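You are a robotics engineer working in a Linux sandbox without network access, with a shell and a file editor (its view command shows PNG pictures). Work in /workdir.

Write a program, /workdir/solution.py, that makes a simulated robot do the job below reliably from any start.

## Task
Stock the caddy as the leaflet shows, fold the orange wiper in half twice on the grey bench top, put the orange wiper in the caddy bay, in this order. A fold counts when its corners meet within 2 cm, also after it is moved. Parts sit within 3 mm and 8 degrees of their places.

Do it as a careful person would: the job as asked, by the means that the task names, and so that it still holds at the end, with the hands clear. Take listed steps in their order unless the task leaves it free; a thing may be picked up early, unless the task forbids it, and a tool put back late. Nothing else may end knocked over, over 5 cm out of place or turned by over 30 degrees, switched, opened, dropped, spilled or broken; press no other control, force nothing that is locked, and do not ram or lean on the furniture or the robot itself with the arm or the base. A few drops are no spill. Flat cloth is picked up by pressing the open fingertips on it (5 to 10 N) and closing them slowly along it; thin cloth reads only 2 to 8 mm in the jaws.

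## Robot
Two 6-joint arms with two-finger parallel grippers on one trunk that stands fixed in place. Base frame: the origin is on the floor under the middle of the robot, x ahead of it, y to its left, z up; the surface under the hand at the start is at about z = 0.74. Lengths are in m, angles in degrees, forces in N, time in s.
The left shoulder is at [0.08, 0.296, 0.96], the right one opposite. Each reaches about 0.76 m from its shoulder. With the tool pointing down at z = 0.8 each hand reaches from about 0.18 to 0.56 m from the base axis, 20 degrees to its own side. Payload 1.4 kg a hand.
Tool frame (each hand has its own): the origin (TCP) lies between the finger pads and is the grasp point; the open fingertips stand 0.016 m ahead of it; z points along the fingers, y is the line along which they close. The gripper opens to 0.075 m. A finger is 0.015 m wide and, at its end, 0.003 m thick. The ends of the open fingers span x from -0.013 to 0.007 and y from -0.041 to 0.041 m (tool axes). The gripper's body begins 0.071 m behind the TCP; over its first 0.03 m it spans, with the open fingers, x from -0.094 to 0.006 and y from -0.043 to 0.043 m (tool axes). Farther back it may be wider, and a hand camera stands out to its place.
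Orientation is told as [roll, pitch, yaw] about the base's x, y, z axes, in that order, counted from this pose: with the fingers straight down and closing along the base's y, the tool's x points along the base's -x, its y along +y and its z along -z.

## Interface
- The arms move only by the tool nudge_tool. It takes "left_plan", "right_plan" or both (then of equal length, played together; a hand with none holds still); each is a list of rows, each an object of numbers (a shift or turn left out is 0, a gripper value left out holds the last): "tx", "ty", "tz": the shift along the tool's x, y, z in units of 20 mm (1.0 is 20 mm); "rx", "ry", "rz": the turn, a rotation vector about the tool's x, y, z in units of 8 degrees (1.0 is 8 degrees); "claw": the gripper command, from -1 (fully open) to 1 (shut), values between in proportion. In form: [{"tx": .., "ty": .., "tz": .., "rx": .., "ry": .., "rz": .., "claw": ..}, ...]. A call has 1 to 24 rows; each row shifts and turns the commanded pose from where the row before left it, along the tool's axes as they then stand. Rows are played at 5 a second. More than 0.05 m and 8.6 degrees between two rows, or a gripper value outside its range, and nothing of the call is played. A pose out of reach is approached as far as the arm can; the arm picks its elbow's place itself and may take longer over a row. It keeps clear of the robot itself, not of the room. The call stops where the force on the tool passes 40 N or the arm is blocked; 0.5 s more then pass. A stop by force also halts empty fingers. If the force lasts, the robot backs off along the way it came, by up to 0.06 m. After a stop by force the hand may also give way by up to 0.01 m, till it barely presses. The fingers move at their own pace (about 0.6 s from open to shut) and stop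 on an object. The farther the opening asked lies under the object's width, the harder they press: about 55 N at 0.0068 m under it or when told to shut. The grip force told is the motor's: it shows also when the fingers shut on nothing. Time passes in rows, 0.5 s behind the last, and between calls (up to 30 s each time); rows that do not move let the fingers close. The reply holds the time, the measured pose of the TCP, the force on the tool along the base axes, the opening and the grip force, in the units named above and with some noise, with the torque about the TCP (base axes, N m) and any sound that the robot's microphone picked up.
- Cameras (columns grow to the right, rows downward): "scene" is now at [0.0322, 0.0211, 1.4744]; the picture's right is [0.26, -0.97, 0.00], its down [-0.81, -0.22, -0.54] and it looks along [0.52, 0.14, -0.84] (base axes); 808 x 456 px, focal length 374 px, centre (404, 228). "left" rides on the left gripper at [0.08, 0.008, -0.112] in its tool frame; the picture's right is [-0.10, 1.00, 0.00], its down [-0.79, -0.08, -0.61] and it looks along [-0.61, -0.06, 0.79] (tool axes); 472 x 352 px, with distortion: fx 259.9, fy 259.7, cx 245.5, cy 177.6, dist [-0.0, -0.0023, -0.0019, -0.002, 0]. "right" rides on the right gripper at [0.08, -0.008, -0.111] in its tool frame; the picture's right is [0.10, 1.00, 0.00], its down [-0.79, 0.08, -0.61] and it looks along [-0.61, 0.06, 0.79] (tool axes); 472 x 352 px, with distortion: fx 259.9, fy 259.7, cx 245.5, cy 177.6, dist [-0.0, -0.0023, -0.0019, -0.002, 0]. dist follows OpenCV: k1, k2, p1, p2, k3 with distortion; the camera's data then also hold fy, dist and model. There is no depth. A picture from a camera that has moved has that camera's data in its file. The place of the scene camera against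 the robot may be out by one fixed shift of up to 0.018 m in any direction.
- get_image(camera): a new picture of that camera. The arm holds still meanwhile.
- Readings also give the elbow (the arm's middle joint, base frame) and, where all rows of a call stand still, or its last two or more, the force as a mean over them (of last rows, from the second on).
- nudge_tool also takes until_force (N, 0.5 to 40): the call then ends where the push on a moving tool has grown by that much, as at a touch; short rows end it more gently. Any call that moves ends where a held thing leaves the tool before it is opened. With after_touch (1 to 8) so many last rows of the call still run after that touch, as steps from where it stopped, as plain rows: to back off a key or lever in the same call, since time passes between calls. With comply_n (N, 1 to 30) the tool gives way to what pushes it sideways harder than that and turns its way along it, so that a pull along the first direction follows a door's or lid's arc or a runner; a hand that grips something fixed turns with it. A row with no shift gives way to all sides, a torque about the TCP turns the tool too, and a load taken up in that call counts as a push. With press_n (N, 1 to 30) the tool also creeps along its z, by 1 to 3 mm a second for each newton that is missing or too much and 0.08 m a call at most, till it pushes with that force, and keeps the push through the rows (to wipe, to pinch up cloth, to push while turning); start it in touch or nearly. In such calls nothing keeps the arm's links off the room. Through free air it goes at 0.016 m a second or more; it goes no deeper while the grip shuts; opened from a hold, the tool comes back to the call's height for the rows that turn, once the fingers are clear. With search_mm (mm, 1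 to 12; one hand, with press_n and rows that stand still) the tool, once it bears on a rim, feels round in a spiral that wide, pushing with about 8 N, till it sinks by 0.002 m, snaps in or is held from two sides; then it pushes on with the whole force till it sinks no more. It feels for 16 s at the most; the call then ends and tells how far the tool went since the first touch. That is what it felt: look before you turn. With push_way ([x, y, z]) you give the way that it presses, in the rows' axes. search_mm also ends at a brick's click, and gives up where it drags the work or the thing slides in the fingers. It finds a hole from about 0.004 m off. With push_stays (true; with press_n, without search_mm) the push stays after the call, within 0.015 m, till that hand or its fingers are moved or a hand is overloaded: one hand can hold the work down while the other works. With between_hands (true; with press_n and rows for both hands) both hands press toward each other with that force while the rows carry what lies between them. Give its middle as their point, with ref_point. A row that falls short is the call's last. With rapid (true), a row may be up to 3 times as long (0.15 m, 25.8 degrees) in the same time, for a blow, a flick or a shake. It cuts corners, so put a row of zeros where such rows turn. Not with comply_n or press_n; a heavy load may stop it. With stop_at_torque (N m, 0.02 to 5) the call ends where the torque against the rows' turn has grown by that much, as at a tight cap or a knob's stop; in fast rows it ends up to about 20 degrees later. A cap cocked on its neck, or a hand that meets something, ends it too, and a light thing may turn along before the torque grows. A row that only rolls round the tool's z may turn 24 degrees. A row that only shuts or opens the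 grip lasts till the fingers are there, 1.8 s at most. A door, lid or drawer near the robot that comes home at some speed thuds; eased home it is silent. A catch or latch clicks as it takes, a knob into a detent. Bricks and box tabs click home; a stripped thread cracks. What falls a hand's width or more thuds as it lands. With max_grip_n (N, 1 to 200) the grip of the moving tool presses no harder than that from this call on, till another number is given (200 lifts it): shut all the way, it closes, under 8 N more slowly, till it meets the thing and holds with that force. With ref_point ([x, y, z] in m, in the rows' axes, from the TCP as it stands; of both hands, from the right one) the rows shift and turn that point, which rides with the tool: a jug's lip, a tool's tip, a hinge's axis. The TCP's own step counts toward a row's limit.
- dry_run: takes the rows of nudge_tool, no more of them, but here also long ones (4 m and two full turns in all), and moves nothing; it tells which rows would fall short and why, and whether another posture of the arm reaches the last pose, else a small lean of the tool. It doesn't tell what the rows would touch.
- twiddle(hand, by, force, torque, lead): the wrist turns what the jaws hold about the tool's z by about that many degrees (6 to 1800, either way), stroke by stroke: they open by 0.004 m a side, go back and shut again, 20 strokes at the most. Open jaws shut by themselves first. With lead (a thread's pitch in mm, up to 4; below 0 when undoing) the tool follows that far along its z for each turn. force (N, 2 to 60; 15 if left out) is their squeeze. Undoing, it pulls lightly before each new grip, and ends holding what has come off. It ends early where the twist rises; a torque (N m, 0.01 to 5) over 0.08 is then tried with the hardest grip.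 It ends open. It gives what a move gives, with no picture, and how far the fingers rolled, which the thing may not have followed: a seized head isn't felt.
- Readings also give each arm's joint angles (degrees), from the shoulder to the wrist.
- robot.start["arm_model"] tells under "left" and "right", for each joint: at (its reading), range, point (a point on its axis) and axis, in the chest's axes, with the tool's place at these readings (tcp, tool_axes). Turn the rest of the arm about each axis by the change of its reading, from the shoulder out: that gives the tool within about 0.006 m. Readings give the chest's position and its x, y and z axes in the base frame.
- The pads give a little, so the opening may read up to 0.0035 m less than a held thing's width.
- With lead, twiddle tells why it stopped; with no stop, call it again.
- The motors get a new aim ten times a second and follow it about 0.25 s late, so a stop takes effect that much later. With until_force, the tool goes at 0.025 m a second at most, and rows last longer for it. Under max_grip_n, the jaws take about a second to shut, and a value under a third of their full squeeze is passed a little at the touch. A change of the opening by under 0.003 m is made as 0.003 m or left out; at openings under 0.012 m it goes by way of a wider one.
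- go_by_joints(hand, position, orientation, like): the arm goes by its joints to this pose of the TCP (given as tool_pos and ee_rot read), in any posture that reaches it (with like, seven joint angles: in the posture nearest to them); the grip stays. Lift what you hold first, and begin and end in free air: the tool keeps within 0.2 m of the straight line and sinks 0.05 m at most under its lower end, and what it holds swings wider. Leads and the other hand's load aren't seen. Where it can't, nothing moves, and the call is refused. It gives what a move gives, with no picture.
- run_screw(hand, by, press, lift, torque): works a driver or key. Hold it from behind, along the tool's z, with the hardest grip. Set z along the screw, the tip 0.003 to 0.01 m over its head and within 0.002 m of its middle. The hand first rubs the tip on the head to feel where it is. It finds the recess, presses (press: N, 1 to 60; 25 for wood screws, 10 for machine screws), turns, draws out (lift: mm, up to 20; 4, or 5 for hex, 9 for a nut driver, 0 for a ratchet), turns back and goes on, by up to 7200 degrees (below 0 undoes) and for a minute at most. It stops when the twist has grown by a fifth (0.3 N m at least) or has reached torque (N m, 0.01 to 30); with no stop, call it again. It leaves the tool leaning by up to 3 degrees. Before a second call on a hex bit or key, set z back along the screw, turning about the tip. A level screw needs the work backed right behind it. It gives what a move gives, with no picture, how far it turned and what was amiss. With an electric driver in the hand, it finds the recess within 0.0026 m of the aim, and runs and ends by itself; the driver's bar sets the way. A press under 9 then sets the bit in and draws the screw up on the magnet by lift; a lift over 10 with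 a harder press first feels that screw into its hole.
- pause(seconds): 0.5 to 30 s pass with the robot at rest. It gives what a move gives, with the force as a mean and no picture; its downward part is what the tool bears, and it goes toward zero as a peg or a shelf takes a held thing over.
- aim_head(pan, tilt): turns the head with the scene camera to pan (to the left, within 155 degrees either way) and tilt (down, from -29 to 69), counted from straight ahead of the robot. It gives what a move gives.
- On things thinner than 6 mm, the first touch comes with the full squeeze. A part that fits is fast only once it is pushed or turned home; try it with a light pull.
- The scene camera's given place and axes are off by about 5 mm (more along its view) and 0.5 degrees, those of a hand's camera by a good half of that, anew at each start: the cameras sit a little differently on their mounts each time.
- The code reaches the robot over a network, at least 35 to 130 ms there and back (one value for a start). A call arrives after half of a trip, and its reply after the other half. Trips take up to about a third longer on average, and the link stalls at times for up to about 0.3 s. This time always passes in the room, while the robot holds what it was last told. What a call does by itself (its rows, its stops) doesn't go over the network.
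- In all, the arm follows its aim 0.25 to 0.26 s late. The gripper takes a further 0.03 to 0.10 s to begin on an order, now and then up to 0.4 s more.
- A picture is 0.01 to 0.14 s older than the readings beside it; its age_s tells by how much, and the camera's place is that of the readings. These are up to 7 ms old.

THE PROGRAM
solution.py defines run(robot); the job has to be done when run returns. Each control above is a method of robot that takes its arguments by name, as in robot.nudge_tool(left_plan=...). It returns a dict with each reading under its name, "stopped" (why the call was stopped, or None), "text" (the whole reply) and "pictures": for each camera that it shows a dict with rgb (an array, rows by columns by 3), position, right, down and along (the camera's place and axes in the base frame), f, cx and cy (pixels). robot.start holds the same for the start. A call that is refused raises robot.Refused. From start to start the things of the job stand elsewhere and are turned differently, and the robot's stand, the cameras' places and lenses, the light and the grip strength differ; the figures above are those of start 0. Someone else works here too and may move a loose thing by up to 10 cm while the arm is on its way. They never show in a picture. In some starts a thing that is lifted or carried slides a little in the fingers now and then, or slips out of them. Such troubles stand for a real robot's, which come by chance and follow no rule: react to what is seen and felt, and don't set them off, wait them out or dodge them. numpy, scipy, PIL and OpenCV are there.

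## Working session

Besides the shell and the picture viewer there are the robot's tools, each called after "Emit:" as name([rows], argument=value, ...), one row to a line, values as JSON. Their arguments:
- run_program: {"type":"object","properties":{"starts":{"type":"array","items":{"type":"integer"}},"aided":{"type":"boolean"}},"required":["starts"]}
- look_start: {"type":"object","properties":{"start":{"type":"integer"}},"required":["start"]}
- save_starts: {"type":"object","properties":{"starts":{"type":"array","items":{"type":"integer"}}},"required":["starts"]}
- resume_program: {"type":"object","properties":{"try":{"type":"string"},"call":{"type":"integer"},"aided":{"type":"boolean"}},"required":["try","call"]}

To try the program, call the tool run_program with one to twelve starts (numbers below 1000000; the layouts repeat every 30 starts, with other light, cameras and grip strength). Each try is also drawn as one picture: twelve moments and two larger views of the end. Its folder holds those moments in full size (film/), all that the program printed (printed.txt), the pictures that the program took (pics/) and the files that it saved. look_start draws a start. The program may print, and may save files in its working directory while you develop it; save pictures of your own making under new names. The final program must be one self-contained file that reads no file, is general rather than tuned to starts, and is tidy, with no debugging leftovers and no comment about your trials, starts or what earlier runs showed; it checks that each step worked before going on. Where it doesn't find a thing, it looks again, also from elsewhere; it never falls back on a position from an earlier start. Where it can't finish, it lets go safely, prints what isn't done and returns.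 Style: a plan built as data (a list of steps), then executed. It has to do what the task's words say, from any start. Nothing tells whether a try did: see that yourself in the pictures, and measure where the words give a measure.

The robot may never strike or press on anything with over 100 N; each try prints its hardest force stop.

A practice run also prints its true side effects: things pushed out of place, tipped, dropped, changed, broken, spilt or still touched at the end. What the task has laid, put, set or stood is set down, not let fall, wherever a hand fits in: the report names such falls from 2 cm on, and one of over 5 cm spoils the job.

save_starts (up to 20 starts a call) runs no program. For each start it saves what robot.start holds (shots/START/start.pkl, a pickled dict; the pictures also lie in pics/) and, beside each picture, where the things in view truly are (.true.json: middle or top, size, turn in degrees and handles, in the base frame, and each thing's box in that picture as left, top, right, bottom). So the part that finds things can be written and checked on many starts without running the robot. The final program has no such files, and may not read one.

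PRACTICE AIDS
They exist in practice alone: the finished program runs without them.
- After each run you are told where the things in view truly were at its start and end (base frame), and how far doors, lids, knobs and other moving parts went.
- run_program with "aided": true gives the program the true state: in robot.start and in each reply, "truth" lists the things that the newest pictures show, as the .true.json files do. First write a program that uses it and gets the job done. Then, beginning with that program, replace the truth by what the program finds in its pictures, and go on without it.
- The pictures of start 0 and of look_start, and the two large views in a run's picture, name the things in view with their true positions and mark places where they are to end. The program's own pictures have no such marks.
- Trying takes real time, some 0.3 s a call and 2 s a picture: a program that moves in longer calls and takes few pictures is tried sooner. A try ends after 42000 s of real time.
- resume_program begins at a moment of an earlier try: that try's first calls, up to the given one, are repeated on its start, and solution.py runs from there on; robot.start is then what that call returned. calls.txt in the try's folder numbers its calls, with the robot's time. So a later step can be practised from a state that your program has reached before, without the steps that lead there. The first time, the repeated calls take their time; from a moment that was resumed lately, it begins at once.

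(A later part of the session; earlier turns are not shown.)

View /workdir/view/v.png

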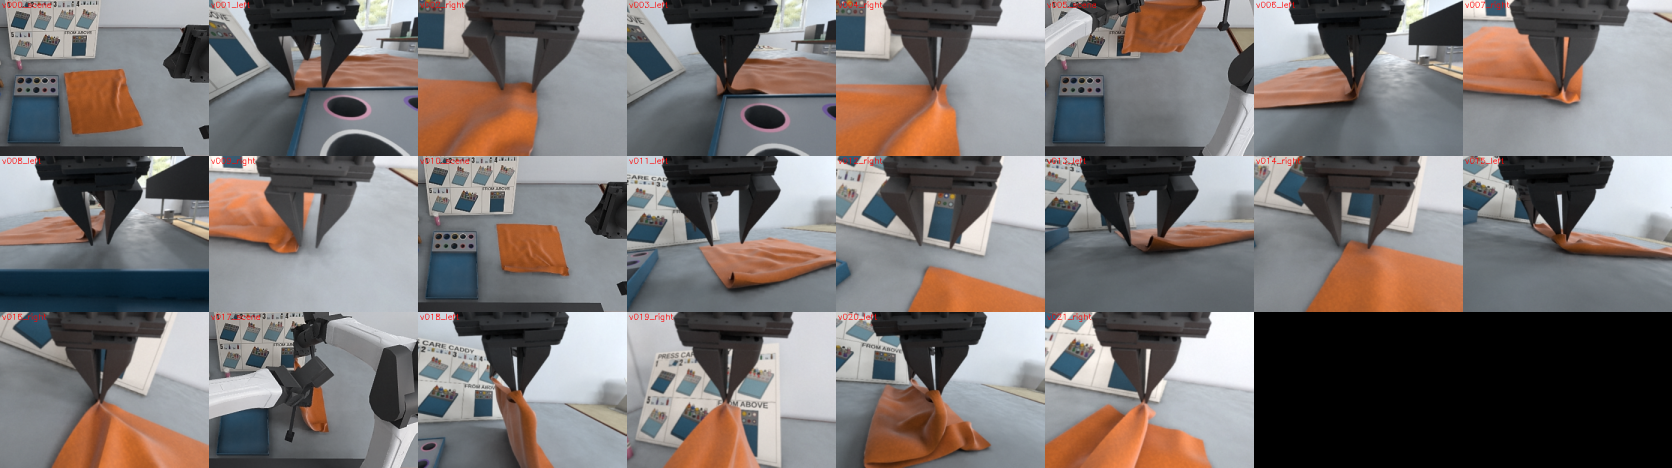

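```bash
cd /workdir/dev; wc -l src/*.py dbg.py c16.py mock.py build.py; cat src/00_head.py src/10_arm.py
```

```text
  106 src/00_head.py
  296 src/10_arm.py
  102 src/20_view.py
  131 src/25_things.py
  280 src/30_deck.py
  201 src/35_parts.py
  153 src/40_room.py
  107 src/60_wiper.py
  176 src/62_handling.py
   63 src/66_folding.py
   61 dbg.py
   14 c16.py
   31 mock.py
   21 build.py
 1742 total
"""Stock the press care caddy, fold the orange wiper twice and lay it in the caddy's bay.

Lengths are in metres and angles in degrees unless a name says otherwise. A pose is a
4 x 4 matrix in the base frame. The arms' readings are some degrees off, so the program
first fits their errors to pictures of the caddy's deck and then works in corrected poses.
"""

from dataclasses import dataclass, field, replace
from functools import cached_property
from itertools import product

import cv2
import numpy as np
from scipy import ndimage
from scipy.optimize import least_squares
from scipy.spatial.distance import cdist
from scipy.spatial.transform import Rotation

BENCH_Z = 0.74
UP = np.array([0.0, 0.0, 1.0])


class Trouble(Exception):
    """A step could not be done."""


# ---------------------------------------------------------------- poses


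def pose_of(point, axes=np.eye(3)):
    pose = np.eye(4)
    pose[:3, :3], pose[:3, 3] = axes, point
    return pose


def small_motion(six):
    """The pose given by a shift and a rotation vector in radians."""
    return pose_of(six[:3], Rotation.from_rotvec(six[3:6]).as_matrix())


def turn_about_z(angle):
    return small_motion([0, 0, 0, 0, 0, np.radians(angle)])


def six_of(pose):
    return np.r_[pose[:3, 3], Rotation.from_matrix(pose[:3, :3]).as_rotvec()]


def between(start, end):
    """The end pose as seen from the start pose."""
    return np.linalg.solve(start, end)


def carry(pose, points):
    return np.asarray(points) @ pose[:3, :3].T + pose[:3, 3]


def shifted(pose, by):
    return pose_of(pose[:3, 3] + by, pose[:3, :3])


def blend(start, end, share):
    turn = Rotation.from_matrix(start[:3, :3].T @ end[:3, :3]).as_rotvec()
    axes = start[:3, :3] @ Rotation.from_rotvec(turn * share).as_matrix()
    return pose_of(start[:3, 3] + share * (end[:3, 3] - start[:3, 3]), axes)


def gap(start, end):
    """Distance and angle between two poses."""
    six = six_of(between(start, end))
    return np.linalg.norm(six[:3]), np.degrees(np.linalg.norm(six[3:]))


def unit(vector):
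    vector = np.asarray(vector, float)
    return vector / np.maximum(np.linalg.norm(vector, axis=-1, keepdims=True), 1e-12)


def level(heading):
    """The level unit vector with this heading."""
    angle = np.radians(heading)
    return np.stack([np.cos(angle), np.sin(angle), 0 * angle], -1)


def heading_of(vector):
    return np.degrees(np.arctan2(vector[..., 1], vector[..., 0]))


def wrapped(angle):
    return (angle + 180) % 360 - 180


def at_height(point, z):
    return np.array([point[0], point[1], z])


def tool_axes(heading, lean, roll=0.0):
    """Axes of a tool whose fingers lean from straight down toward a heading."""
    angles = np.stack(np.broadcast_arrays(roll, -np.asarray(lean), heading), -1)
    return Rotation.from_euler("xyz", angles, degrees=True).as_matrix() * [-1, 1, -1]


def tool_pose(point, heading, lean, roll=0.0):
    return pose_of(point, tool_axes(heading, lean, roll))


# ---------------------------------------------------------------- the arms

SIDE = {"left": 1.0, "right": -1.0}
SHOULDER_OUT, UPPER_ARM, FOREARM, WRIST, HAND, TCP_ASIDE = 0.02, 0.264, 0.2522, 0.074, 0.1666, 0.044
FOREARM_BEND = np.radians(13.76)
JOINT_RANGE = np.array([[-148, 173], [-88, 118], [2, 175], [-88, 88], [2, 178], [-118, 118]], float)
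PLAY = 0.16
# For each joint: the angle that its friction makes it trail by, and its stiffness in N m per radian.
FRICTION = np.array([0.22, 0.68, 0.52, 0.25, 0.24, 0.28])
STIFFNESS = np.array([80.0, 80.0, 80.0, 11.0, 11.0, 10.0])
FULL_OPENING = 0.075
FINGER_END = np.array([0.0, 0.0, 0.016])
CAMERA_PLACE = np.array([0.08, 0.0, -0.112])
# A finger from its tip up: z, the x of its sloping edge, its thickness.
FINGER_SHAPE = [(0.014, -0.010, 0.003), (0.005, -0.018, 0.004), (-0.005, -0.027, 0.005), (-0.015, -0.036, 0.007),
                (-0.027, -0.047, 0.012), (-0.040, -0.060, 0.017), (-0.057, -0.090, 0.023)]


def arm_root(hand):
    return np.array([0.06, 0.3 * SIDE[hand], 0.96])


def solve_arm(hand, points, axes):
    """Joint angles for tool points and axes, and the length that the arm has to spare."""
    side = SIDE[hand]
    tool_x, tool_z = axes[..., :, 0], axes[..., :, 2]
    wrist = points - TCP_ASIDE * tool_x - HAND * tool_z - arm_root(hand)
    swing = heading_of(wrist)
    out, across = level(swing), level(swing + 90)
    pitch = np.arctan2((tool_z * out).sum(-1), tool_z[..., 2] + 0 * swing) % (2 * np.pi)
    far = (wrist * out).sum(-1) - WRIST * np.sin(pitch) - SHOULDER_OUT
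    high = wrist[..., 2] - WRIST * np.cos(pitch)
    span = np.hypot(far, high)
    bend = np.arccos(np.clip((span**2 - UPPER_ARM**2 - FOREARM**2) / (2 * UPPER_ARM * FOREARM), -1, 1))
    shoulder = np.arctan2(far, high) - np.arctan2(FOREARM * np.sin(bend), UPPER_ARM + FOREARM * np.cos(bend))
    elbow = bend + FOREARM_BEND
    rest_x = np.cos(pitch)[..., None] * out - np.sin(pitch)[..., None] * UP
    twist = np.arctan2((np.cross(rest_x, tool_x) * tool_z).sum(-1), (rest_x * tool_x).sum(-1))
    sideways = np.pi / 2 + side * np.arcsin(np.clip((tool_z * across).sum(-1), -1, 1))
    angles = [-side * np.radians(swing), shoulder, elbow, pitch - shoulder - elbow, sideways, -side * twist]
    return np.degrees(np.stack(angles, -1)), UPPER_ARM + FOREARM - span


def in_reach(hand, points, axes, spare=0.012, room=4.0):
    angles, left_over = solve_arm(hand, points, axes)
    inside = (angles > JOINT_RANGE[:, 0] + room) & (angles < JOINT_RANGE[:, 1] - room)
    return inside.all(-1) & (left_over > spare)


def joints_at(hand, pose):
    return solve_arm(hand, pose[:3, 3], pose[:3, :3])[0]


def arm_points(hand, angles):
    """The shoulder, the elbow and the two wrist points at these joint angles."""
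    out = level(-SIDE[hand] * angles[..., :1])
    pitches = np.cumsum(np.radians(angles[..., 1:4]), -1) - [0, FOREARM_BEND, 0]
    links = (np.sin(pitches)[..., None] * out + np.cos(pitches)[..., None] * UP) * [[UPPER_ARM], [FOREARM], [WRIST]]
    return np.cumsum(np.concatenate([arm_root(hand) + SHOULDER_OUT * out, links], -2), -2)


def pose_at(hand, angles):
    side = SIDE[hand]
    points = arm_points(hand, angles)
    sideways, twist = np.radians(angles[4:])
    along, across = unit(points[3] - points[2]), level(90 - side * angles[0])
    tool_z = np.sin(sideways) * along - side * np.cos(sideways) * across
    rest_x = np.cross(across, along)
    tool_x = np.cos(twist) * rest_x - side * np.sin(twist) * np.cross(tool_z, rest_x)
    axes = np.stack([tool_x, np.cross(tool_z, tool_x), tool_z], 1)
    return pose_of(points[3] + HAND * tool_z + TCP_ASIDE * tool_x, axes)


def hand_balls(hand, opening):
    """Balls that fill the hand, in the tool's frame: rows of x, y, z and radius."""
    balls = []
    for z, far_x, thick in FINGER_SHAPE:
        for x in np.linspace(0.007 - thick / 2, far_x + thick / 2, 2 + int((0.007 - far_x) / 0.014)):
            balls += [(x, side * (opening + thick) / 2, z, thick / 2) for side in (-1, 1)]
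    balls += [(x, y, -0.076, 0.014) for x in (-0.082, -0.044, -0.006) for y in (-0.034, -0.011, 0.011, 0.034)]
    balls += [(-TCP_ASIDE, 0, z, 0.032) for z in (-0.11, -0.14, -0.17)]
    balls += [(x, 0.004 * SIDE[hand], -0.118, 0.008) for x in (0.005, 0.025, 0.045, 0.06)]
    return np.array(balls + [(0.084, 0.008 * SIDE[hand], -0.117, 0.019)])


def lowest_of(pose):
    """The height of the open hand's lowest point."""
    balls = hand_balls("left", FULL_OPENING)
    return (carry(pose, balls[:, :3])[:, 2] - balls[:, 3]).min()


def reading_error(hand, read, errors, slack=0.0):
    """The motion that takes a pose as read to the real one.

    errors holds six joint offsets and the small motion by which the arm's root is off; slack is
    where the first joint stands in its play. The other joints sag under the arm's weight.
    """
    angles = joints_at(hand, read)
    points = arm_points(hand, angles)
    out = (points - points[0]) @ level(-SIDE[hand] * angles[0])
    sag = [slack, 0.45 * out[1:].sum(), 0, 3.8 * (out[3] - out[2]), -0.2 * np.tanh((angles[4] - 90) / 15), 0]
    root = pose_of(arm_root(hand))
    real = root @ small_motion(errors[6:]) @ between(root, pose_at(hand, angles + errors[:6] + sag))
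    return real @ np.linalg.inv(pose_at(hand, angles))


def give_under(hand, angles, force):
    """By how much the joints give way when the fingertips press with a force."""
    tips = [carry(pose_at(hand, angles + turn), FINGER_END) for turn in np.r_[np.zeros((1, 6)), 0.01 * np.eye(6)]]
    return np.degrees((tips[1:] - tips[0]) @ force / np.radians(0.01) / STIFFNESS)


@dataclass
class Arm:
    """What is known of one arm: its readings, its fitted errors and how it is commanded.

    The command lies beyond the aimed joint angles by lag, which overcomes the joints' friction.
    """

    hand: str
    errors: np.ndarray = field(default_factory=lambda: np.zeros(12))
    camera_error: np.ndarray = field(default_factory=lambda: np.eye(4))
    lag: np.ndarray = field(default_factory=lambda: np.zeros(6))
    aim: np.ndarray = None
    command: np.ndarray = None
    read: np.ndarray = None
    angles: np.ndarray = None
    force: np.ndarray = None
    opening: float = FULL_OPENING
    slack: float = 0.0

    def take(self, reply, way=()):
        """Take over the readings after the arm has come along a way of joint angles."""
        roll, pitch, yaw = reply[f"{self.hand}_ee_rot"]
        self.read = tool_pose(reply[f"{self.hand}_tool_pos"], yaw, -pitch, roll)
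        angles = joints_at(self.hand, self.read)
        if self.angles is not None:
            between_ends = [each[0] for each in way if abs(each[0] - angles[0]) > 0.5]
            for change in np.diff([self.angles[0], *between_ends, angles[0]]):
                self.slack = np.clip(self.slack - change, -PLAY, PLAY)
        self.angles = angles
        self.force = np.array(reply.get(f"{self.hand}_mean force", reply[f"{self.hand}_contact_force"]))
        self.opening = reply[f"{self.hand}_opening"]

    def rebase(self, lag, force=np.zeros(3)):
        """Reckon the command anew from the readings."""
        self.aim, self.lag = self.angles, lag
        self.command = pose_at(self.hand, self.angles + lag + give_under(self.hand, self.angles, force))

    def steps(self, poses, forces):
        """For each pose as read: the aim, the lag and the command that presses with a force."""
        aim, lag = self.aim, self.lag
        for pose, force in zip(poses, forces):
            before, aim = aim, joints_at(self.hand, pose)
            lag = np.clip(lag + 10 * (aim - before), np.minimum(lag, -FRICTION), np.maximum(lag, FRICTION))
            give = 0 if force is None else give_under(self.hand, aim, force)
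            yield aim, lag, pose_at(self.hand, aim + lag + give)

    def error_at(self, read):
        return reading_error(self.hand, read, self.errors, self.slack)

    def as_read(self, real):
        read = real
        for _ in range(3):
            read = np.linalg.solve(self.error_at(read), real)
        return read

    @property
    def pose(self):
        return self.error_at(self.read) @ self.read

    @property
    def point(self):
        return self.pose[:3, 3]


def claw_for(opening):
    return float(np.clip(1 - 2 * opening / FULL_OPENING, -1, 1))


def row_between(start, end):
    six = six_of(between(start, end))
    values = np.r_[six[:3] / 0.02, np.degrees(six[3:]) / 8]
    return dict(zip(("tx", "ty", "tz", "rx", "ry", "rz"), values.tolist()))


def spread(starts, goals, step, turn):
    """Equally many evenly spaced poses for several hands, from their starts to their goals."""
    gaps = np.array([gap(start, goal) for start, goal in zip(starts, goals)])
    count = max(1, int(np.ceil((gaps / [step, turn]).max() - 1e-6)))
    return [[blend(start, goal, (k + 1) / count) for k in range(count)] for start, goal in zip(starts, goals)]


class Rig:
    """The robot, moved and read in corrected poses."""

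    def __init__(self, robot):
        self.robot = robot
        self.arms = {hand: Arm(hand) for hand in SIDE}
        self.scene_error = np.eye(4)
        self.take(robot.start)
        for arm in self.arms.values():
            arm.rebase(arm.lag)

    def take(self, reply, ways=None):
        for hand, arm in self.arms.items():
            arm.take(reply, (ways or {}).get(hand, ()))
        return reply

    def play(self, ways, openings=None, forces=None, rest=0, **options):
        """Take hands through equally many poses as read; tells why it stopped, if it did.

        openings and forces hold, for some of the hands, one value for each pose.
        """
        openings, forces = openings or {}, forces or {}
        steps = {hand: list(self.arms[hand].steps(way, forces.get(hand, [None] * len(way)))) for hand, way in ways.items()}
        plans, lasts = {hand: [] for hand in ways}, [self.arms[hand].command for hand in ways]
        for index, commands in enumerate(zip(*([command for _, _, command in each] for each in steps.values()))):
            for hand, last, poses in zip(ways, lasts, spread(lasts, commands, 0.049, 8.5)):
                jaws = {"claw": claw_for(openings[hand][index])} if hand in openings else {}
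                plans[hand] += [{**row_between(*pair), **jaws} for pair in zip([last] + poses, poses)]
            lasts = commands
        before = {hand: self.arms[hand].angles for hand in ways}
        total = len(next(iter(plans.values()))) + rest
        for part in np.array_split(np.arange(total), -(-total // 24)):
            rows = {f"{hand}_plan": [(plan + [{}] * rest)[k] for k in part] for hand, plan in plans.items()}
            reply = self.robot.nudge_tool(**rows, **options)
            stopped = reply["stopped"] or ("out of reach" if "out of reach" in reply["text"] else None)
            if stopped:
                break
        self.take(reply, {hand: [aim for aim, _, _ in each] for hand, each in steps.items() if not stopped})
        for hand, each in steps.items():
            arm = self.arms[hand]
            arm.aim, arm.lag, arm.command = each[-1]
            dbg_move(self, hand, reply, options)  #dbg
            if stopped:
                arm.rebase(np.zeros(6), -arm.force)
            elif hand not in forces:
                moved = (np.abs(arm.angles - before[hand]) > 0.1) & (np.abs(arm.lag) >= FRICTION)
                lag = np.clip(joints_at(hand, arm.command) - arm.angles, -1.6 * FRICTION, 1.6 * FRICTION)
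                arm.rebase(lag + 0.25 * moved * (np.sign(arm.lag) * FRICTION - lag))
        return stopped

    def glide(self, ways, step=0.038, opening=None, **options):
        """Take hands through equally many poses as read, in steps of a length."""
        fine = {hand: [pose_at(hand, self.arms[hand].aim)] for hand in ways}
        for goals in zip(*ways.values()):
            for hand, poses in zip(ways, spread([each[-1] for each in fine.values()], goals, step, min(7.0, 400 * step))):
                fine[hand] += poses
        openings = {hand: [opening] * len(poses) for hand, poses in fine.items() if opening is not None}
        return self.play({hand: poses[1:] for hand, poses in fine.items()}, openings, **options)

    def move(self, ways, **options):
        return self.glide({hand: [self.arms[hand].as_read(pose) for pose in way] for hand, way in ways.items()},
                          **options)

    def shift(self, shifts, **options):
        return self.move({hand: [shifted(self.arms[hand].pose, by)] for hand, by in shifts.items()}, **options)

    def settle(self, poses, within=0.001, tries=3, **options):
        """Move hands to poses, and again where they have come to rest beside them."""
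        for _ in range(tries):
            off = {hand: [pose] for hand, pose in poses.items()
                   if (np.array(gap(self.arms[hand].pose, pose)) > (within, 0.7)).any()}
            if off:
                halves = {hand: [blend(self.arms[hand].pose, way[0], 0.6)] + way for hand, way in off.items()}
                self.move(halves, **options)

    def press(self, ways, forces, openings=None, **options):
        """Take hands through poses in touch with something, one row each, while they press with forces."""
        return self.play({hand: [self.arms[hand].as_read(pose) for pose in way] for hand, way in ways.items()},
                         openings, forces, **options)

    def swing(self, goals, **options):
        """Take hands to poses by turning their joints evenly, never sinking below both ends."""
        ways = {}
        for hand, goal in goals.items():
            arm = self.arms[hand]
            last = arm.as_read(goal)
            way = [pose_at(hand, arm.aim + share * (joints_at(hand, last) - arm.aim)) for share in (0.25, 0.5, 0.75)]
            floor = min(lowest_of(arm.read), lowest_of(last))
            ways[hand] = [shifted(pose, UP * max(0, floor - lowest_of(pose))) for pose in way] + [last]
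        return self.glide(ways, **options)

    def look(self, camera):
        view = View(self.robot.get_image(camera=camera)["pictures"][camera])
        if camera == "scene":
            view.pose = view.given @ self.scene_error
        else:
            arm = self.arms[camera]
            view.read, view.slack, view.tool, view.opening = arm.read, arm.slack, arm.pose, arm.opening
            view.pose = arm.error_at(arm.read) @ view.given @ arm.camera_error
        dbg_view(self, camera, view)  #dbg
        return view
```

```bash
cd /workdir/dev; cat src/60_wiper.py src/62_handling.py src/66_folding.py
```

```text
# ---------------------------------------------------------------- seeing the wiper

WIPER_SIDE = 0.30
WIPER_Z = BENCH_Z + 0.002
WIPER_CHART = Chart((0.10, -0.85), (0.90, 0.40), 0.001)


def wiper_cover(view):
    """For each pixel the share that the wiper takes up."""
    red, green, blue = np.moveaxis(view.smooth + 5, -1, 0)
    orange = (red > 2.0 * blue) & (red > 1.45 * green) & (green > 1.15 * blue)
    core = largest_patch(ndimage.binary_opening(orange, np.ones((5, 5))))
    if core.sum() < 250:
        raise Trouble("the wiper is not seen")
    warm = view.rgb[..., 0] - view.rgb[..., 2]
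    usual = blurred(warm * core, 4) / np.maximum(blurred(core, 4), 1e-6)
    usual = np.where(ndimage.binary_dilation(core, iterations=12), usual, np.inf)
    return np.where(core, 1, np.clip(warm / np.maximum(usual, 0.5 * np.median(warm[core])), 0, 1)).astype(np.float32)


@dataclass
class Corner:
    """Where two straight stretches of an outline meet: their directions from there, their lengths."""

    point: np.ndarray
    ways: np.ndarray
    lengths: np.ndarray
    blunt: float

    @property
    def angle(self):
        return np.degrees(np.arccos(self.ways[0] @ self.ways[1]))


def line_through(points):
    """The middle and direction of the line that fits points, and their greatest distance from it."""
    offsets = points - points.mean(0)
    way = np.linalg.svd(offsets, full_matrices=False)[2][0]
    return points.mean(0), way * np.sign(way @ offsets[-1]), np.abs(np.cross(offsets, way)[:, 2]).max()


class Outline:
    """The wiper's outline as if it all lay at one height, counter-clockwise from above."""

    def __init__(self, view, z=WIPER_Z):
        pixels = view.project(WIPER_CHART.points(z))
        self.seen = view.inside(pixels, 0)
        if view.tool is not None:
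            self.seen &= ~cover(view, view.pose, (view.tool, view.opening), grow=3)(pixels)
        mask = (view.sample(pixels, blurred(wiper_cover(view), 0.5)) > 0.5) & self.seen
        self.mask = ndimage.binary_fill_holes(largest_patch(mask))
        if self.mask.sum() < 1000:
            raise Trouble("the wiper is not on the bench")
        border = cv2.findContours(self.mask.astype(np.uint8), cv2.RETR_EXTERNAL, cv2.CHAIN_APPROX_NONE)[0][0]
        places = ndimage.gaussian_filter1d(WIPER_CHART.place(border[:, 0, ::-1]), 1.5, axis=0, mode="wrap")
        run = np.cumsum(np.linalg.norm(places - np.roll(places, 1, 0), axis=1))
        even = np.arange(0, run[-1], 0.001)
        self.points = np.c_[np.stack([np.interp(even, run, each) for each in places.T], 1), np.full(len(even), z)]
        self.sure = WIPER_CHART.read(ndimage.minimum_filter(self.seen, 7), self.points) > 0.5
        self.area = self.mask.sum() * WIPER_CHART.cell**2
        self.middle = at_height(WIPER_CHART.place(np.argwhere(self.mask).mean(0)), z)

    def farthest(self, heading):
        return self.points[(self.points @ level(heading)).argmax()]

    @cached_property
    def depth(self):
        return ndimage.distance_transform_edt(self.mask) * WIPER_CHART.cell

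    @cached_property
    def corners(self):
        before, after = (unit(np.roll(self.points, shift, 0) - self.points) for shift in (20, -20))
        bend = np.degrees(np.arctan2(np.cross(-before, after)[:, 2], -(before * after).sum(1)))
        corners = []
        for index in np.flatnonzero((bend == ndimage.maximum_filter1d(bend, 41, mode="wrap")) & (bend > 45)):
            sides = [(index + way * np.arange(8, 320)) % len(bend) for way in (1, -1)]
            if not all(self.sure[side[:25]].all() for side in sides):
                continue
            lengths = [max(n for n in range(20, 313, 4) if n == 20 or line_through(self.points[side[:n]])[2] < 0.004)
                       for side in sides]
            (a, a_way, _), (b, b_way, _) = (line_through(self.points[side[:min(n, 50)]]) for side, n in zip(sides, lengths))
            point = a + a_way * np.cross(b - a, b_way)[2] / np.cross(a_way, b_way)[2]
            corners.append(Corner(point, np.array([a_way, b_way]), (np.array(lengths) + 8) / 1000,
                                  np.linalg.norm(self.points - point, axis=1).min()))
        return corners

    def corner_near(self, point):
        near = [corner for corner in self.corners if np.linalg.norm((corner.point - point)[:2]) < 0.035]
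        if not near:
            raise Trouble("a corner of the wiper is not where it was")
        return min(near, key=lambda corner: np.linalg.norm(corner.point - point))

    def offset_from(self, earlier, near):
        """By how much the cloth around a point is shifted against an earlier outline."""
        window, wider = (Chart(near - reach, near + reach, 0.001).points(0) for reach in (0.06, 0.075))
        seen, now = (np.float32(WIPER_CHART.read(each, wider)) for each in (self.seen, self.mask))
        before = np.float32(2 * WIPER_CHART.read(earlier.mask, window) - 1)
        scores = cv2.matchTemplate((2 * now - 1) * seen, before, cv2.TM_CCORR)
        scores /= np.maximum(cv2.matchTemplate(seen, np.ones_like(before), cv2.TM_CCORR), 1)
        shifts = (np.moveaxis(np.indices(scores.shape), 0, -1) - (np.array(scores.shape) - 1) / 2) * 0.001
        best = np.unravel_index((scores - 100 * (shifts**2).sum(-1)).argmax(), scores.shape)
        dbg('offset', shifts[best], scores[best])  #dbg
        if scores[best] < 0.6:
            raise Trouble("the wiper has been moved")
        return at_height(shifts[best], 0)


# ---------------------------------------------------------------- handling the wiper

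PINCH_OPENING = 0.036
PLY = 0.002


@dataclass
class Pinch:
    """A grip on flat cloth: the place between the fingertips and the way from one of them to the other.

    With plies, the first fingertip stands on the bench beyond a hem and pushes that many plies up
    against the second, which stays where it is. Without, both draw the top ply into a pleat.
    """

    place: np.ndarray
    way: np.ndarray
    plies: int = 0
    cost: float = 0.0

    def moved(self, motion):
        return replace(self, place=carry(motion, self.place), way=motion[:3, :3] @ self.way)

    def pose(self, upright, opening=PINCH_OPENING):
        """The hand's pose at an opening, given its axes with level jaws."""
        stack = self.plies * PLY
        roll = min((stack - 0.0008) / max(opening, 0.001), 0.24) if self.plies else 0
        axes = Rotation.from_rotvec(np.cross(self.way, UP) * roll).as_matrix() @ upright
        inward = self.way * (PINCH_OPENING - opening) / 2 if self.plies else 0
        return at_tip(self.place + inward + UP * max(stack - PLY, 0) / 2, axes)


@dataclass
class Hold:
    """A hand's pinch and its axes, with level jaws, for taking it."""

    pinch: Pinch
    axes: np.ndarray
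    cost: float

    def pose(self, opening=PINCH_OPENING):
        return self.pinch.pose(self.axes, opening)


def taking(start, turn, end):
    """The level motion that takes one point to another and turns about it."""
    return pose_of(end) @ turn_about_z(turn) @ pose_of(-start)


def tips(rig, hands=SIDE):
    return {hand: tip_of(rig.arms[hand].pose) for hand in hands}


def holds_for(room, hand, pinch):
    """The ways in which a hand can take a pinch."""
    holds = [Hold(pinch, tool_axes(heading, lean), pinch.cost + (lean / 25) ** 2
                  + (wrapped(heading - heading_of(pinch.place - arm_root(hand))) / 70) ** 4)
             for heading in heading_of(pinch.way) + np.array([-90, 90]) for lean in range(-20, 56, 5)]
    poses = np.array([[hold.pose(), hold.pose(0), shifted(hold.pose(), 0.04 * UP)] for hold in holds])
    points, axes = poses[..., :3, 3], poses[..., :3, :3]
    fits = in_reach(hand, points, axes, spare=0.015, room=7).all(1)
    crowded = crowding(room.clearance(arm_balls(hand, points, axes, PINCH_OPENING)).min(1), 0.015)
    return [replace(hold, cost=hold.cost + more) for hold, fit, more in zip(holds, fits, crowded) if fit and more < 100]


def choose_holds(room, pinches):
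    """The cheapest hold for each hand, out of several pinches, that keeps the arms apart."""
    options = {hand: sorted((hold for pinch in some for hold in holds_for(room, hand, pinch)),
                            key=lambda hold: hold.cost)[:120] for hand, some in pinches.items()}
    for holds in sorted(product(*options.values()), key=lambda holds: sum(hold.cost for hold in holds)):
        if len(holds) == 1 or balls_apart(*(balls_at(hand, hold.pose()) for hand, hold in zip(options, holds))) > 0.045:
            dbg('chosen', [(round(h.cost, 1), round(heading_of(-h.axes[:, 0])), round(np.degrees(np.arcsin(-h.axes[2, 0]))), h.pinch.place[:2]) for h in holds])  #dbg
            return dict(zip(options, holds))
    raise Trouble("the hands cannot take the wiper where it lies")


def hover_over(rig, room, holds, height):
    travel(rig, room, {hand: shifted(hold.pose(), height * UP) for hand, hold in holds.items()}, opening=PINCH_OPENING)


def close_on(rig, holds):
    """Press the fingertips on the cloth and close them along it; returns where they have ended."""
    weights = {hand: 4.0 if hold.pinch.plies else 8.0 for hand, hold in holds.items()}
    rig.settle({hand: shifted(hold.pose(), 0.009 * UP) for hand, hold in holds.items()}, within=0.002, step=0.02)
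    rig.press({hand: [shifted(hold.pose(), z * UP) for z in (0.006, 0.003, 0.001, 0, 0)] for hand, hold in holds.items()},
              {hand: [-share * weights[hand] * UP for share in (0, 0, 0, 0.5, 1)] for hand in holds})
    dbg('touch', {hand: (np.round(1e3 * (tips(rig)[hand] - tip_of(hold.pose())), 1), rig.arms[hand].force) for hand, hold in holds.items()})  #dbg
    [rig.look(hand) for hand in holds]  #dbg
    rises = {hand: UP * np.clip((tips(rig)[hand] - tip_of(hold.pose()))[2], -0.004, 0.03) for hand, hold in holds.items()}
    for _ in range(3):
        opening = max(rig.arms[hand].opening for hand in holds)
        openings = np.linspace(opening, 0, int(opening / 0.0035) + 2)[1:]
        ways = {hand: [shifted(hold.pose(each), rises[hand]) for each in openings] for hand, hold in holds.items()}
        forces = {hand: [weights[hand] * (hold.pinch.way * min(0.55, 30 * each) * bool(hold.pinch.plies) - UP)
                         for each in openings] for hand, hold in holds.items()}
        if not rig.press(ways, forces, dict.fromkeys(holds, openings), rest=2):
            break
    ends = tips(rig, holds)
    dbg('closed', {hand: (np.round(1e3 * (ends[hand] - tip_of(hold.pose(0))), 1), rig.arms[hand].opening) for hand, hold in holds.items()})  #dbg
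    [rig.look(hand) for hand in holds]; W('closed')  #dbg
    rig.shift(dict.fromkeys(holds, 0.025 * UP), step=0.013)
    if min(rig.arms[hand].opening for hand in holds) < 0.001:
        raise Trouble("the fingers did not catch the wiper")
    return ends


def lead_wiper(rig, room, tracks, ends=None, step=0.025, **options):
    """Lead fingertips along equally long lists of points while the hands turn toward end axes."""
    wishes = {}
    for hand, track in tracks.items():
        start = rig.arms[hand].pose
        end = at_tip(track[-1], ends[hand] if ends else start[:3, :3])
        shares = np.arange(1, len(track) + 1) / len(track)
        wishes[hand] = [at_tip(point, turning(hand, start, end, share)) for point, share in zip(track, shares)]
    follow(rig, room, wishes, step=step, **options)
    if any(rig.arms[hand].opening < 0.0008 for hand in tracks):
        raise Trouble("the wiper slipped out of the fingers")


def line(start, end, count):
    return np.linspace(start, end, count + 1)[1:]


def raise_wiper(rig, room, tops, axes):
    """Lift the held cloth off the bench and bring the fingertips to their tops."""
    starts = tips(rig, tops)
    first, last = (np.mean(list(each.values()), 0) for each in (starts, tops))
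    shares = line(0, 1, 8)
    middles = first + (last - first) * np.c_[shares**2, shares**2, np.minimum(1.3 * shares, 1)]
    tracks = {}
    for hand in tops:
        out, goal = starts[hand] - first, tops[hand] - last
        turns = heading_of(out) + wrapped(heading_of(goal) - heading_of(out)) * np.clip(2 * shares - 1, 0, 1)
        tracks[hand] = middles + level(turns) * line(np.linalg.norm(out), np.linalg.norm(goal), 8)[:, None]
    lead_wiper(rig, room, tracks, axes, step=0.03, rest=2)


def stretch(rig, longest):
    """Move the right hand away from the left until the cloth is taut; returns how far apart they are."""
    left, right = rig.arms["left"], rig.arms["right"]
    way = unit(np.subtract(*tips(rig).values()))
    for _ in range(12):
        span = np.linalg.norm(np.subtract(*tips(rig).values()))
        dbg('span', round(span, 4), round((right.force - left.force) @ way, 1))  #dbg
        if (right.force - left.force) @ way > 3.5 or span > longest:
            break
        rig.shift({"right": -0.012 * way}, step=0.006, rest=2)
    return span


def lay_wiper(rig, room, lasts, axes, toward, length, drag, taut=None):
    """Let the held cloth hang free, then draw it toward a heading while it sinks onto the bench."""
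    rise = (length + 0.015) * UP - (length + drag) * level(toward)
    raise_wiper(rig, room, {hand: last + rise for hand, last in lasts.items()}, axes)
    if taut:
        lasts = {**lasts, "right": lasts["left"] + unit(lasts["right"] - lasts["left"]) * stretch(rig, taut)}
    rig.look('scene'); W('hanging')  #dbg
    lead_wiper(rig, room, {hand: [*line(last + rise, last + 0.015 * UP + 0.015 * level(toward + 180), 7), last]
                           for hand, last in lasts.items()}, axes)


def release(rig, room, outward, stroke=0.03):
    """Open the jaws, smooth the freed hem down with the inner fingertips and rise."""
    openings = np.r_[0.008, 0.014, np.full(5, 0.018)]
    runs = np.r_[0, 0, np.linspace(0, stroke, 5)] + openings / 2
    wishes = {hand: [shifted(rig.arms[hand].pose, way * run) for run in runs] for hand, way in outward.items()}
    ways = {hand: [rig.arms[hand].as_read(shifted(pose, UP * abs(pose[2, 1]) * opening / 2))
                   for pose, opening in zip(track, openings)] for hand, track in plan_tracks(rig, room, wishes).items()}
    rig.play(ways, dict.fromkeys(ways, openings))
    [rig.look(hand) for hand in ways]  #dbg
    rig.shift(dict.fromkeys(ways, 0.03 * UP), step=0.02)


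def park(rig, room, hands=SIDE):
    travel(rig, room, {hand: park_pose(hand) for hand in hands})


# ---------------------------------------------------------------- folding the wiper

CLIP_INSET = 0.027
CLIP_ASIDE = 0.014


def hem_frame(corner, inward):
    """The directions of a corner's two hems: the one nearer to inward first."""
    first, second = sorted(corner.ways, key=lambda way: -way @ inward)
    return unit(first - second * (first @ second)), second


def clips_at(corner, inward, plies):
    """Pinches that take a hem beside a corner; those that close square to it cost least."""
    way, along = hem_frame(corner, inward)
    pin = corner.point + along * CLIP_ASIDE + way * (CLIP_INSET if plies else PINCH_OPENING + 0.006)
    ways = {turn: level(heading_of(way) + turn) for turn in range(-20, 21, 10)}
    return [Pinch(pin - each * PINCH_OPENING / 2, each, plies, (turn / 12) ** 2) for turn, each in ways.items()]


def clip_hem(rig, room, corners, inward, plies):
    """Take a hem at both its corners; returns the holds and the fingertips' offsets from the corners."""
    holds = choose_holds(room, {hand: clips_at(corner, inward, plies) for hand, corner in corners.items()})
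    hover_over(rig, room, holds, 0.05)
    seen = {hand: Outline(rig.look(hand)).corner_near(corner.point) for hand, corner in corners.items()}
    dbg('corners', {hand: (corners[hand].point[:2], seen[hand].point[:2]) for hand in seen})  #dbg
    holds = {hand: replace(hold, pinch=hold.pinch.moved(pose_of(seen[hand].point - corners[hand].point)))
             for hand, hold in holds.items()}
    ends = close_on(rig, holds)
    return holds, {hand: at_height(ends[hand] - seen[hand].point, 0) for hand in holds}


def fold_over(rig, room, outline, toward, plies, sides):
    """Take one hem and lay it on the opposite one; sides tells at which side each hand takes it."""
    corners = {hand: outline.corner_near(outline.farthest(toward + 135 * side)) for hand, side in sides.items()}
    along = unit(corners["left"].point - corners["right"].point) * sides["left"]
    way = np.cross(along, UP)
    holds, offsets = clip_hem(rig, room, corners, way, plies)
    starts = {hand: corner.point + offsets[hand] for hand, corner in corners.items()}
    axes = {hand: hold.axes for hand, hold in holds.items()}

    def through(*stations):
        return {hand: [start + ahead * way + up * UP for ahead, up in stations] for hand, start in starts.items()}

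    lead_wiper(rig, room, through((0, 0.05), (-0.01, 0.10), (-0.02, 0.14), (-0.028, 0.18)), axes)
    rig.look('scene'); [rig.look(hand) for hand in holds]; W('top')  #dbg
    lead_wiper(rig, room, through((-0.025, 0.14), (-0.01, 0.105), (0.02, 0.07), (0.05, 0.045)), axes)
    W('hover')  #dbg
    goals = {}
    for hand, corner in corners.items():
        target = Outline(rig.look(hand)).corner_near(corner.point + 0.155 * way)
        goals[hand] = target.point + offsets[hand] - 2 * way * (offsets[hand] @ way)
        dbg('target', hand, target.point[:2], round((target.point - corner.point) @ way, 3), offsets[hand])  #dbg
    height = 2 * plies * PLY + 0.002
    lead_wiper(rig, room, {hand: [goal - 0.025 * way + 0.025 * UP, goal - 0.008 * way + 0.012 * UP, goal + height * UP]
                           for hand, goal in goals.items()}, axes, step=0.012)
    rig.settle({hand: at_tip(goal + height * UP, rig.arms[hand].pose[:3, :3]) for hand, goal in goals.items()}, within=0.002)
    [rig.look(hand) for hand in holds]; dbg('placed', {hand: np.round(1e3 * (tips(rig)[hand] - goals[hand]), 1) for hand in holds}); W('placed')  #dbg
    release(rig, room, dict.fromkeys(holds, way))
    [rig.look(hand) for hand in holds]  #dbg
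    park(rig, room)
```

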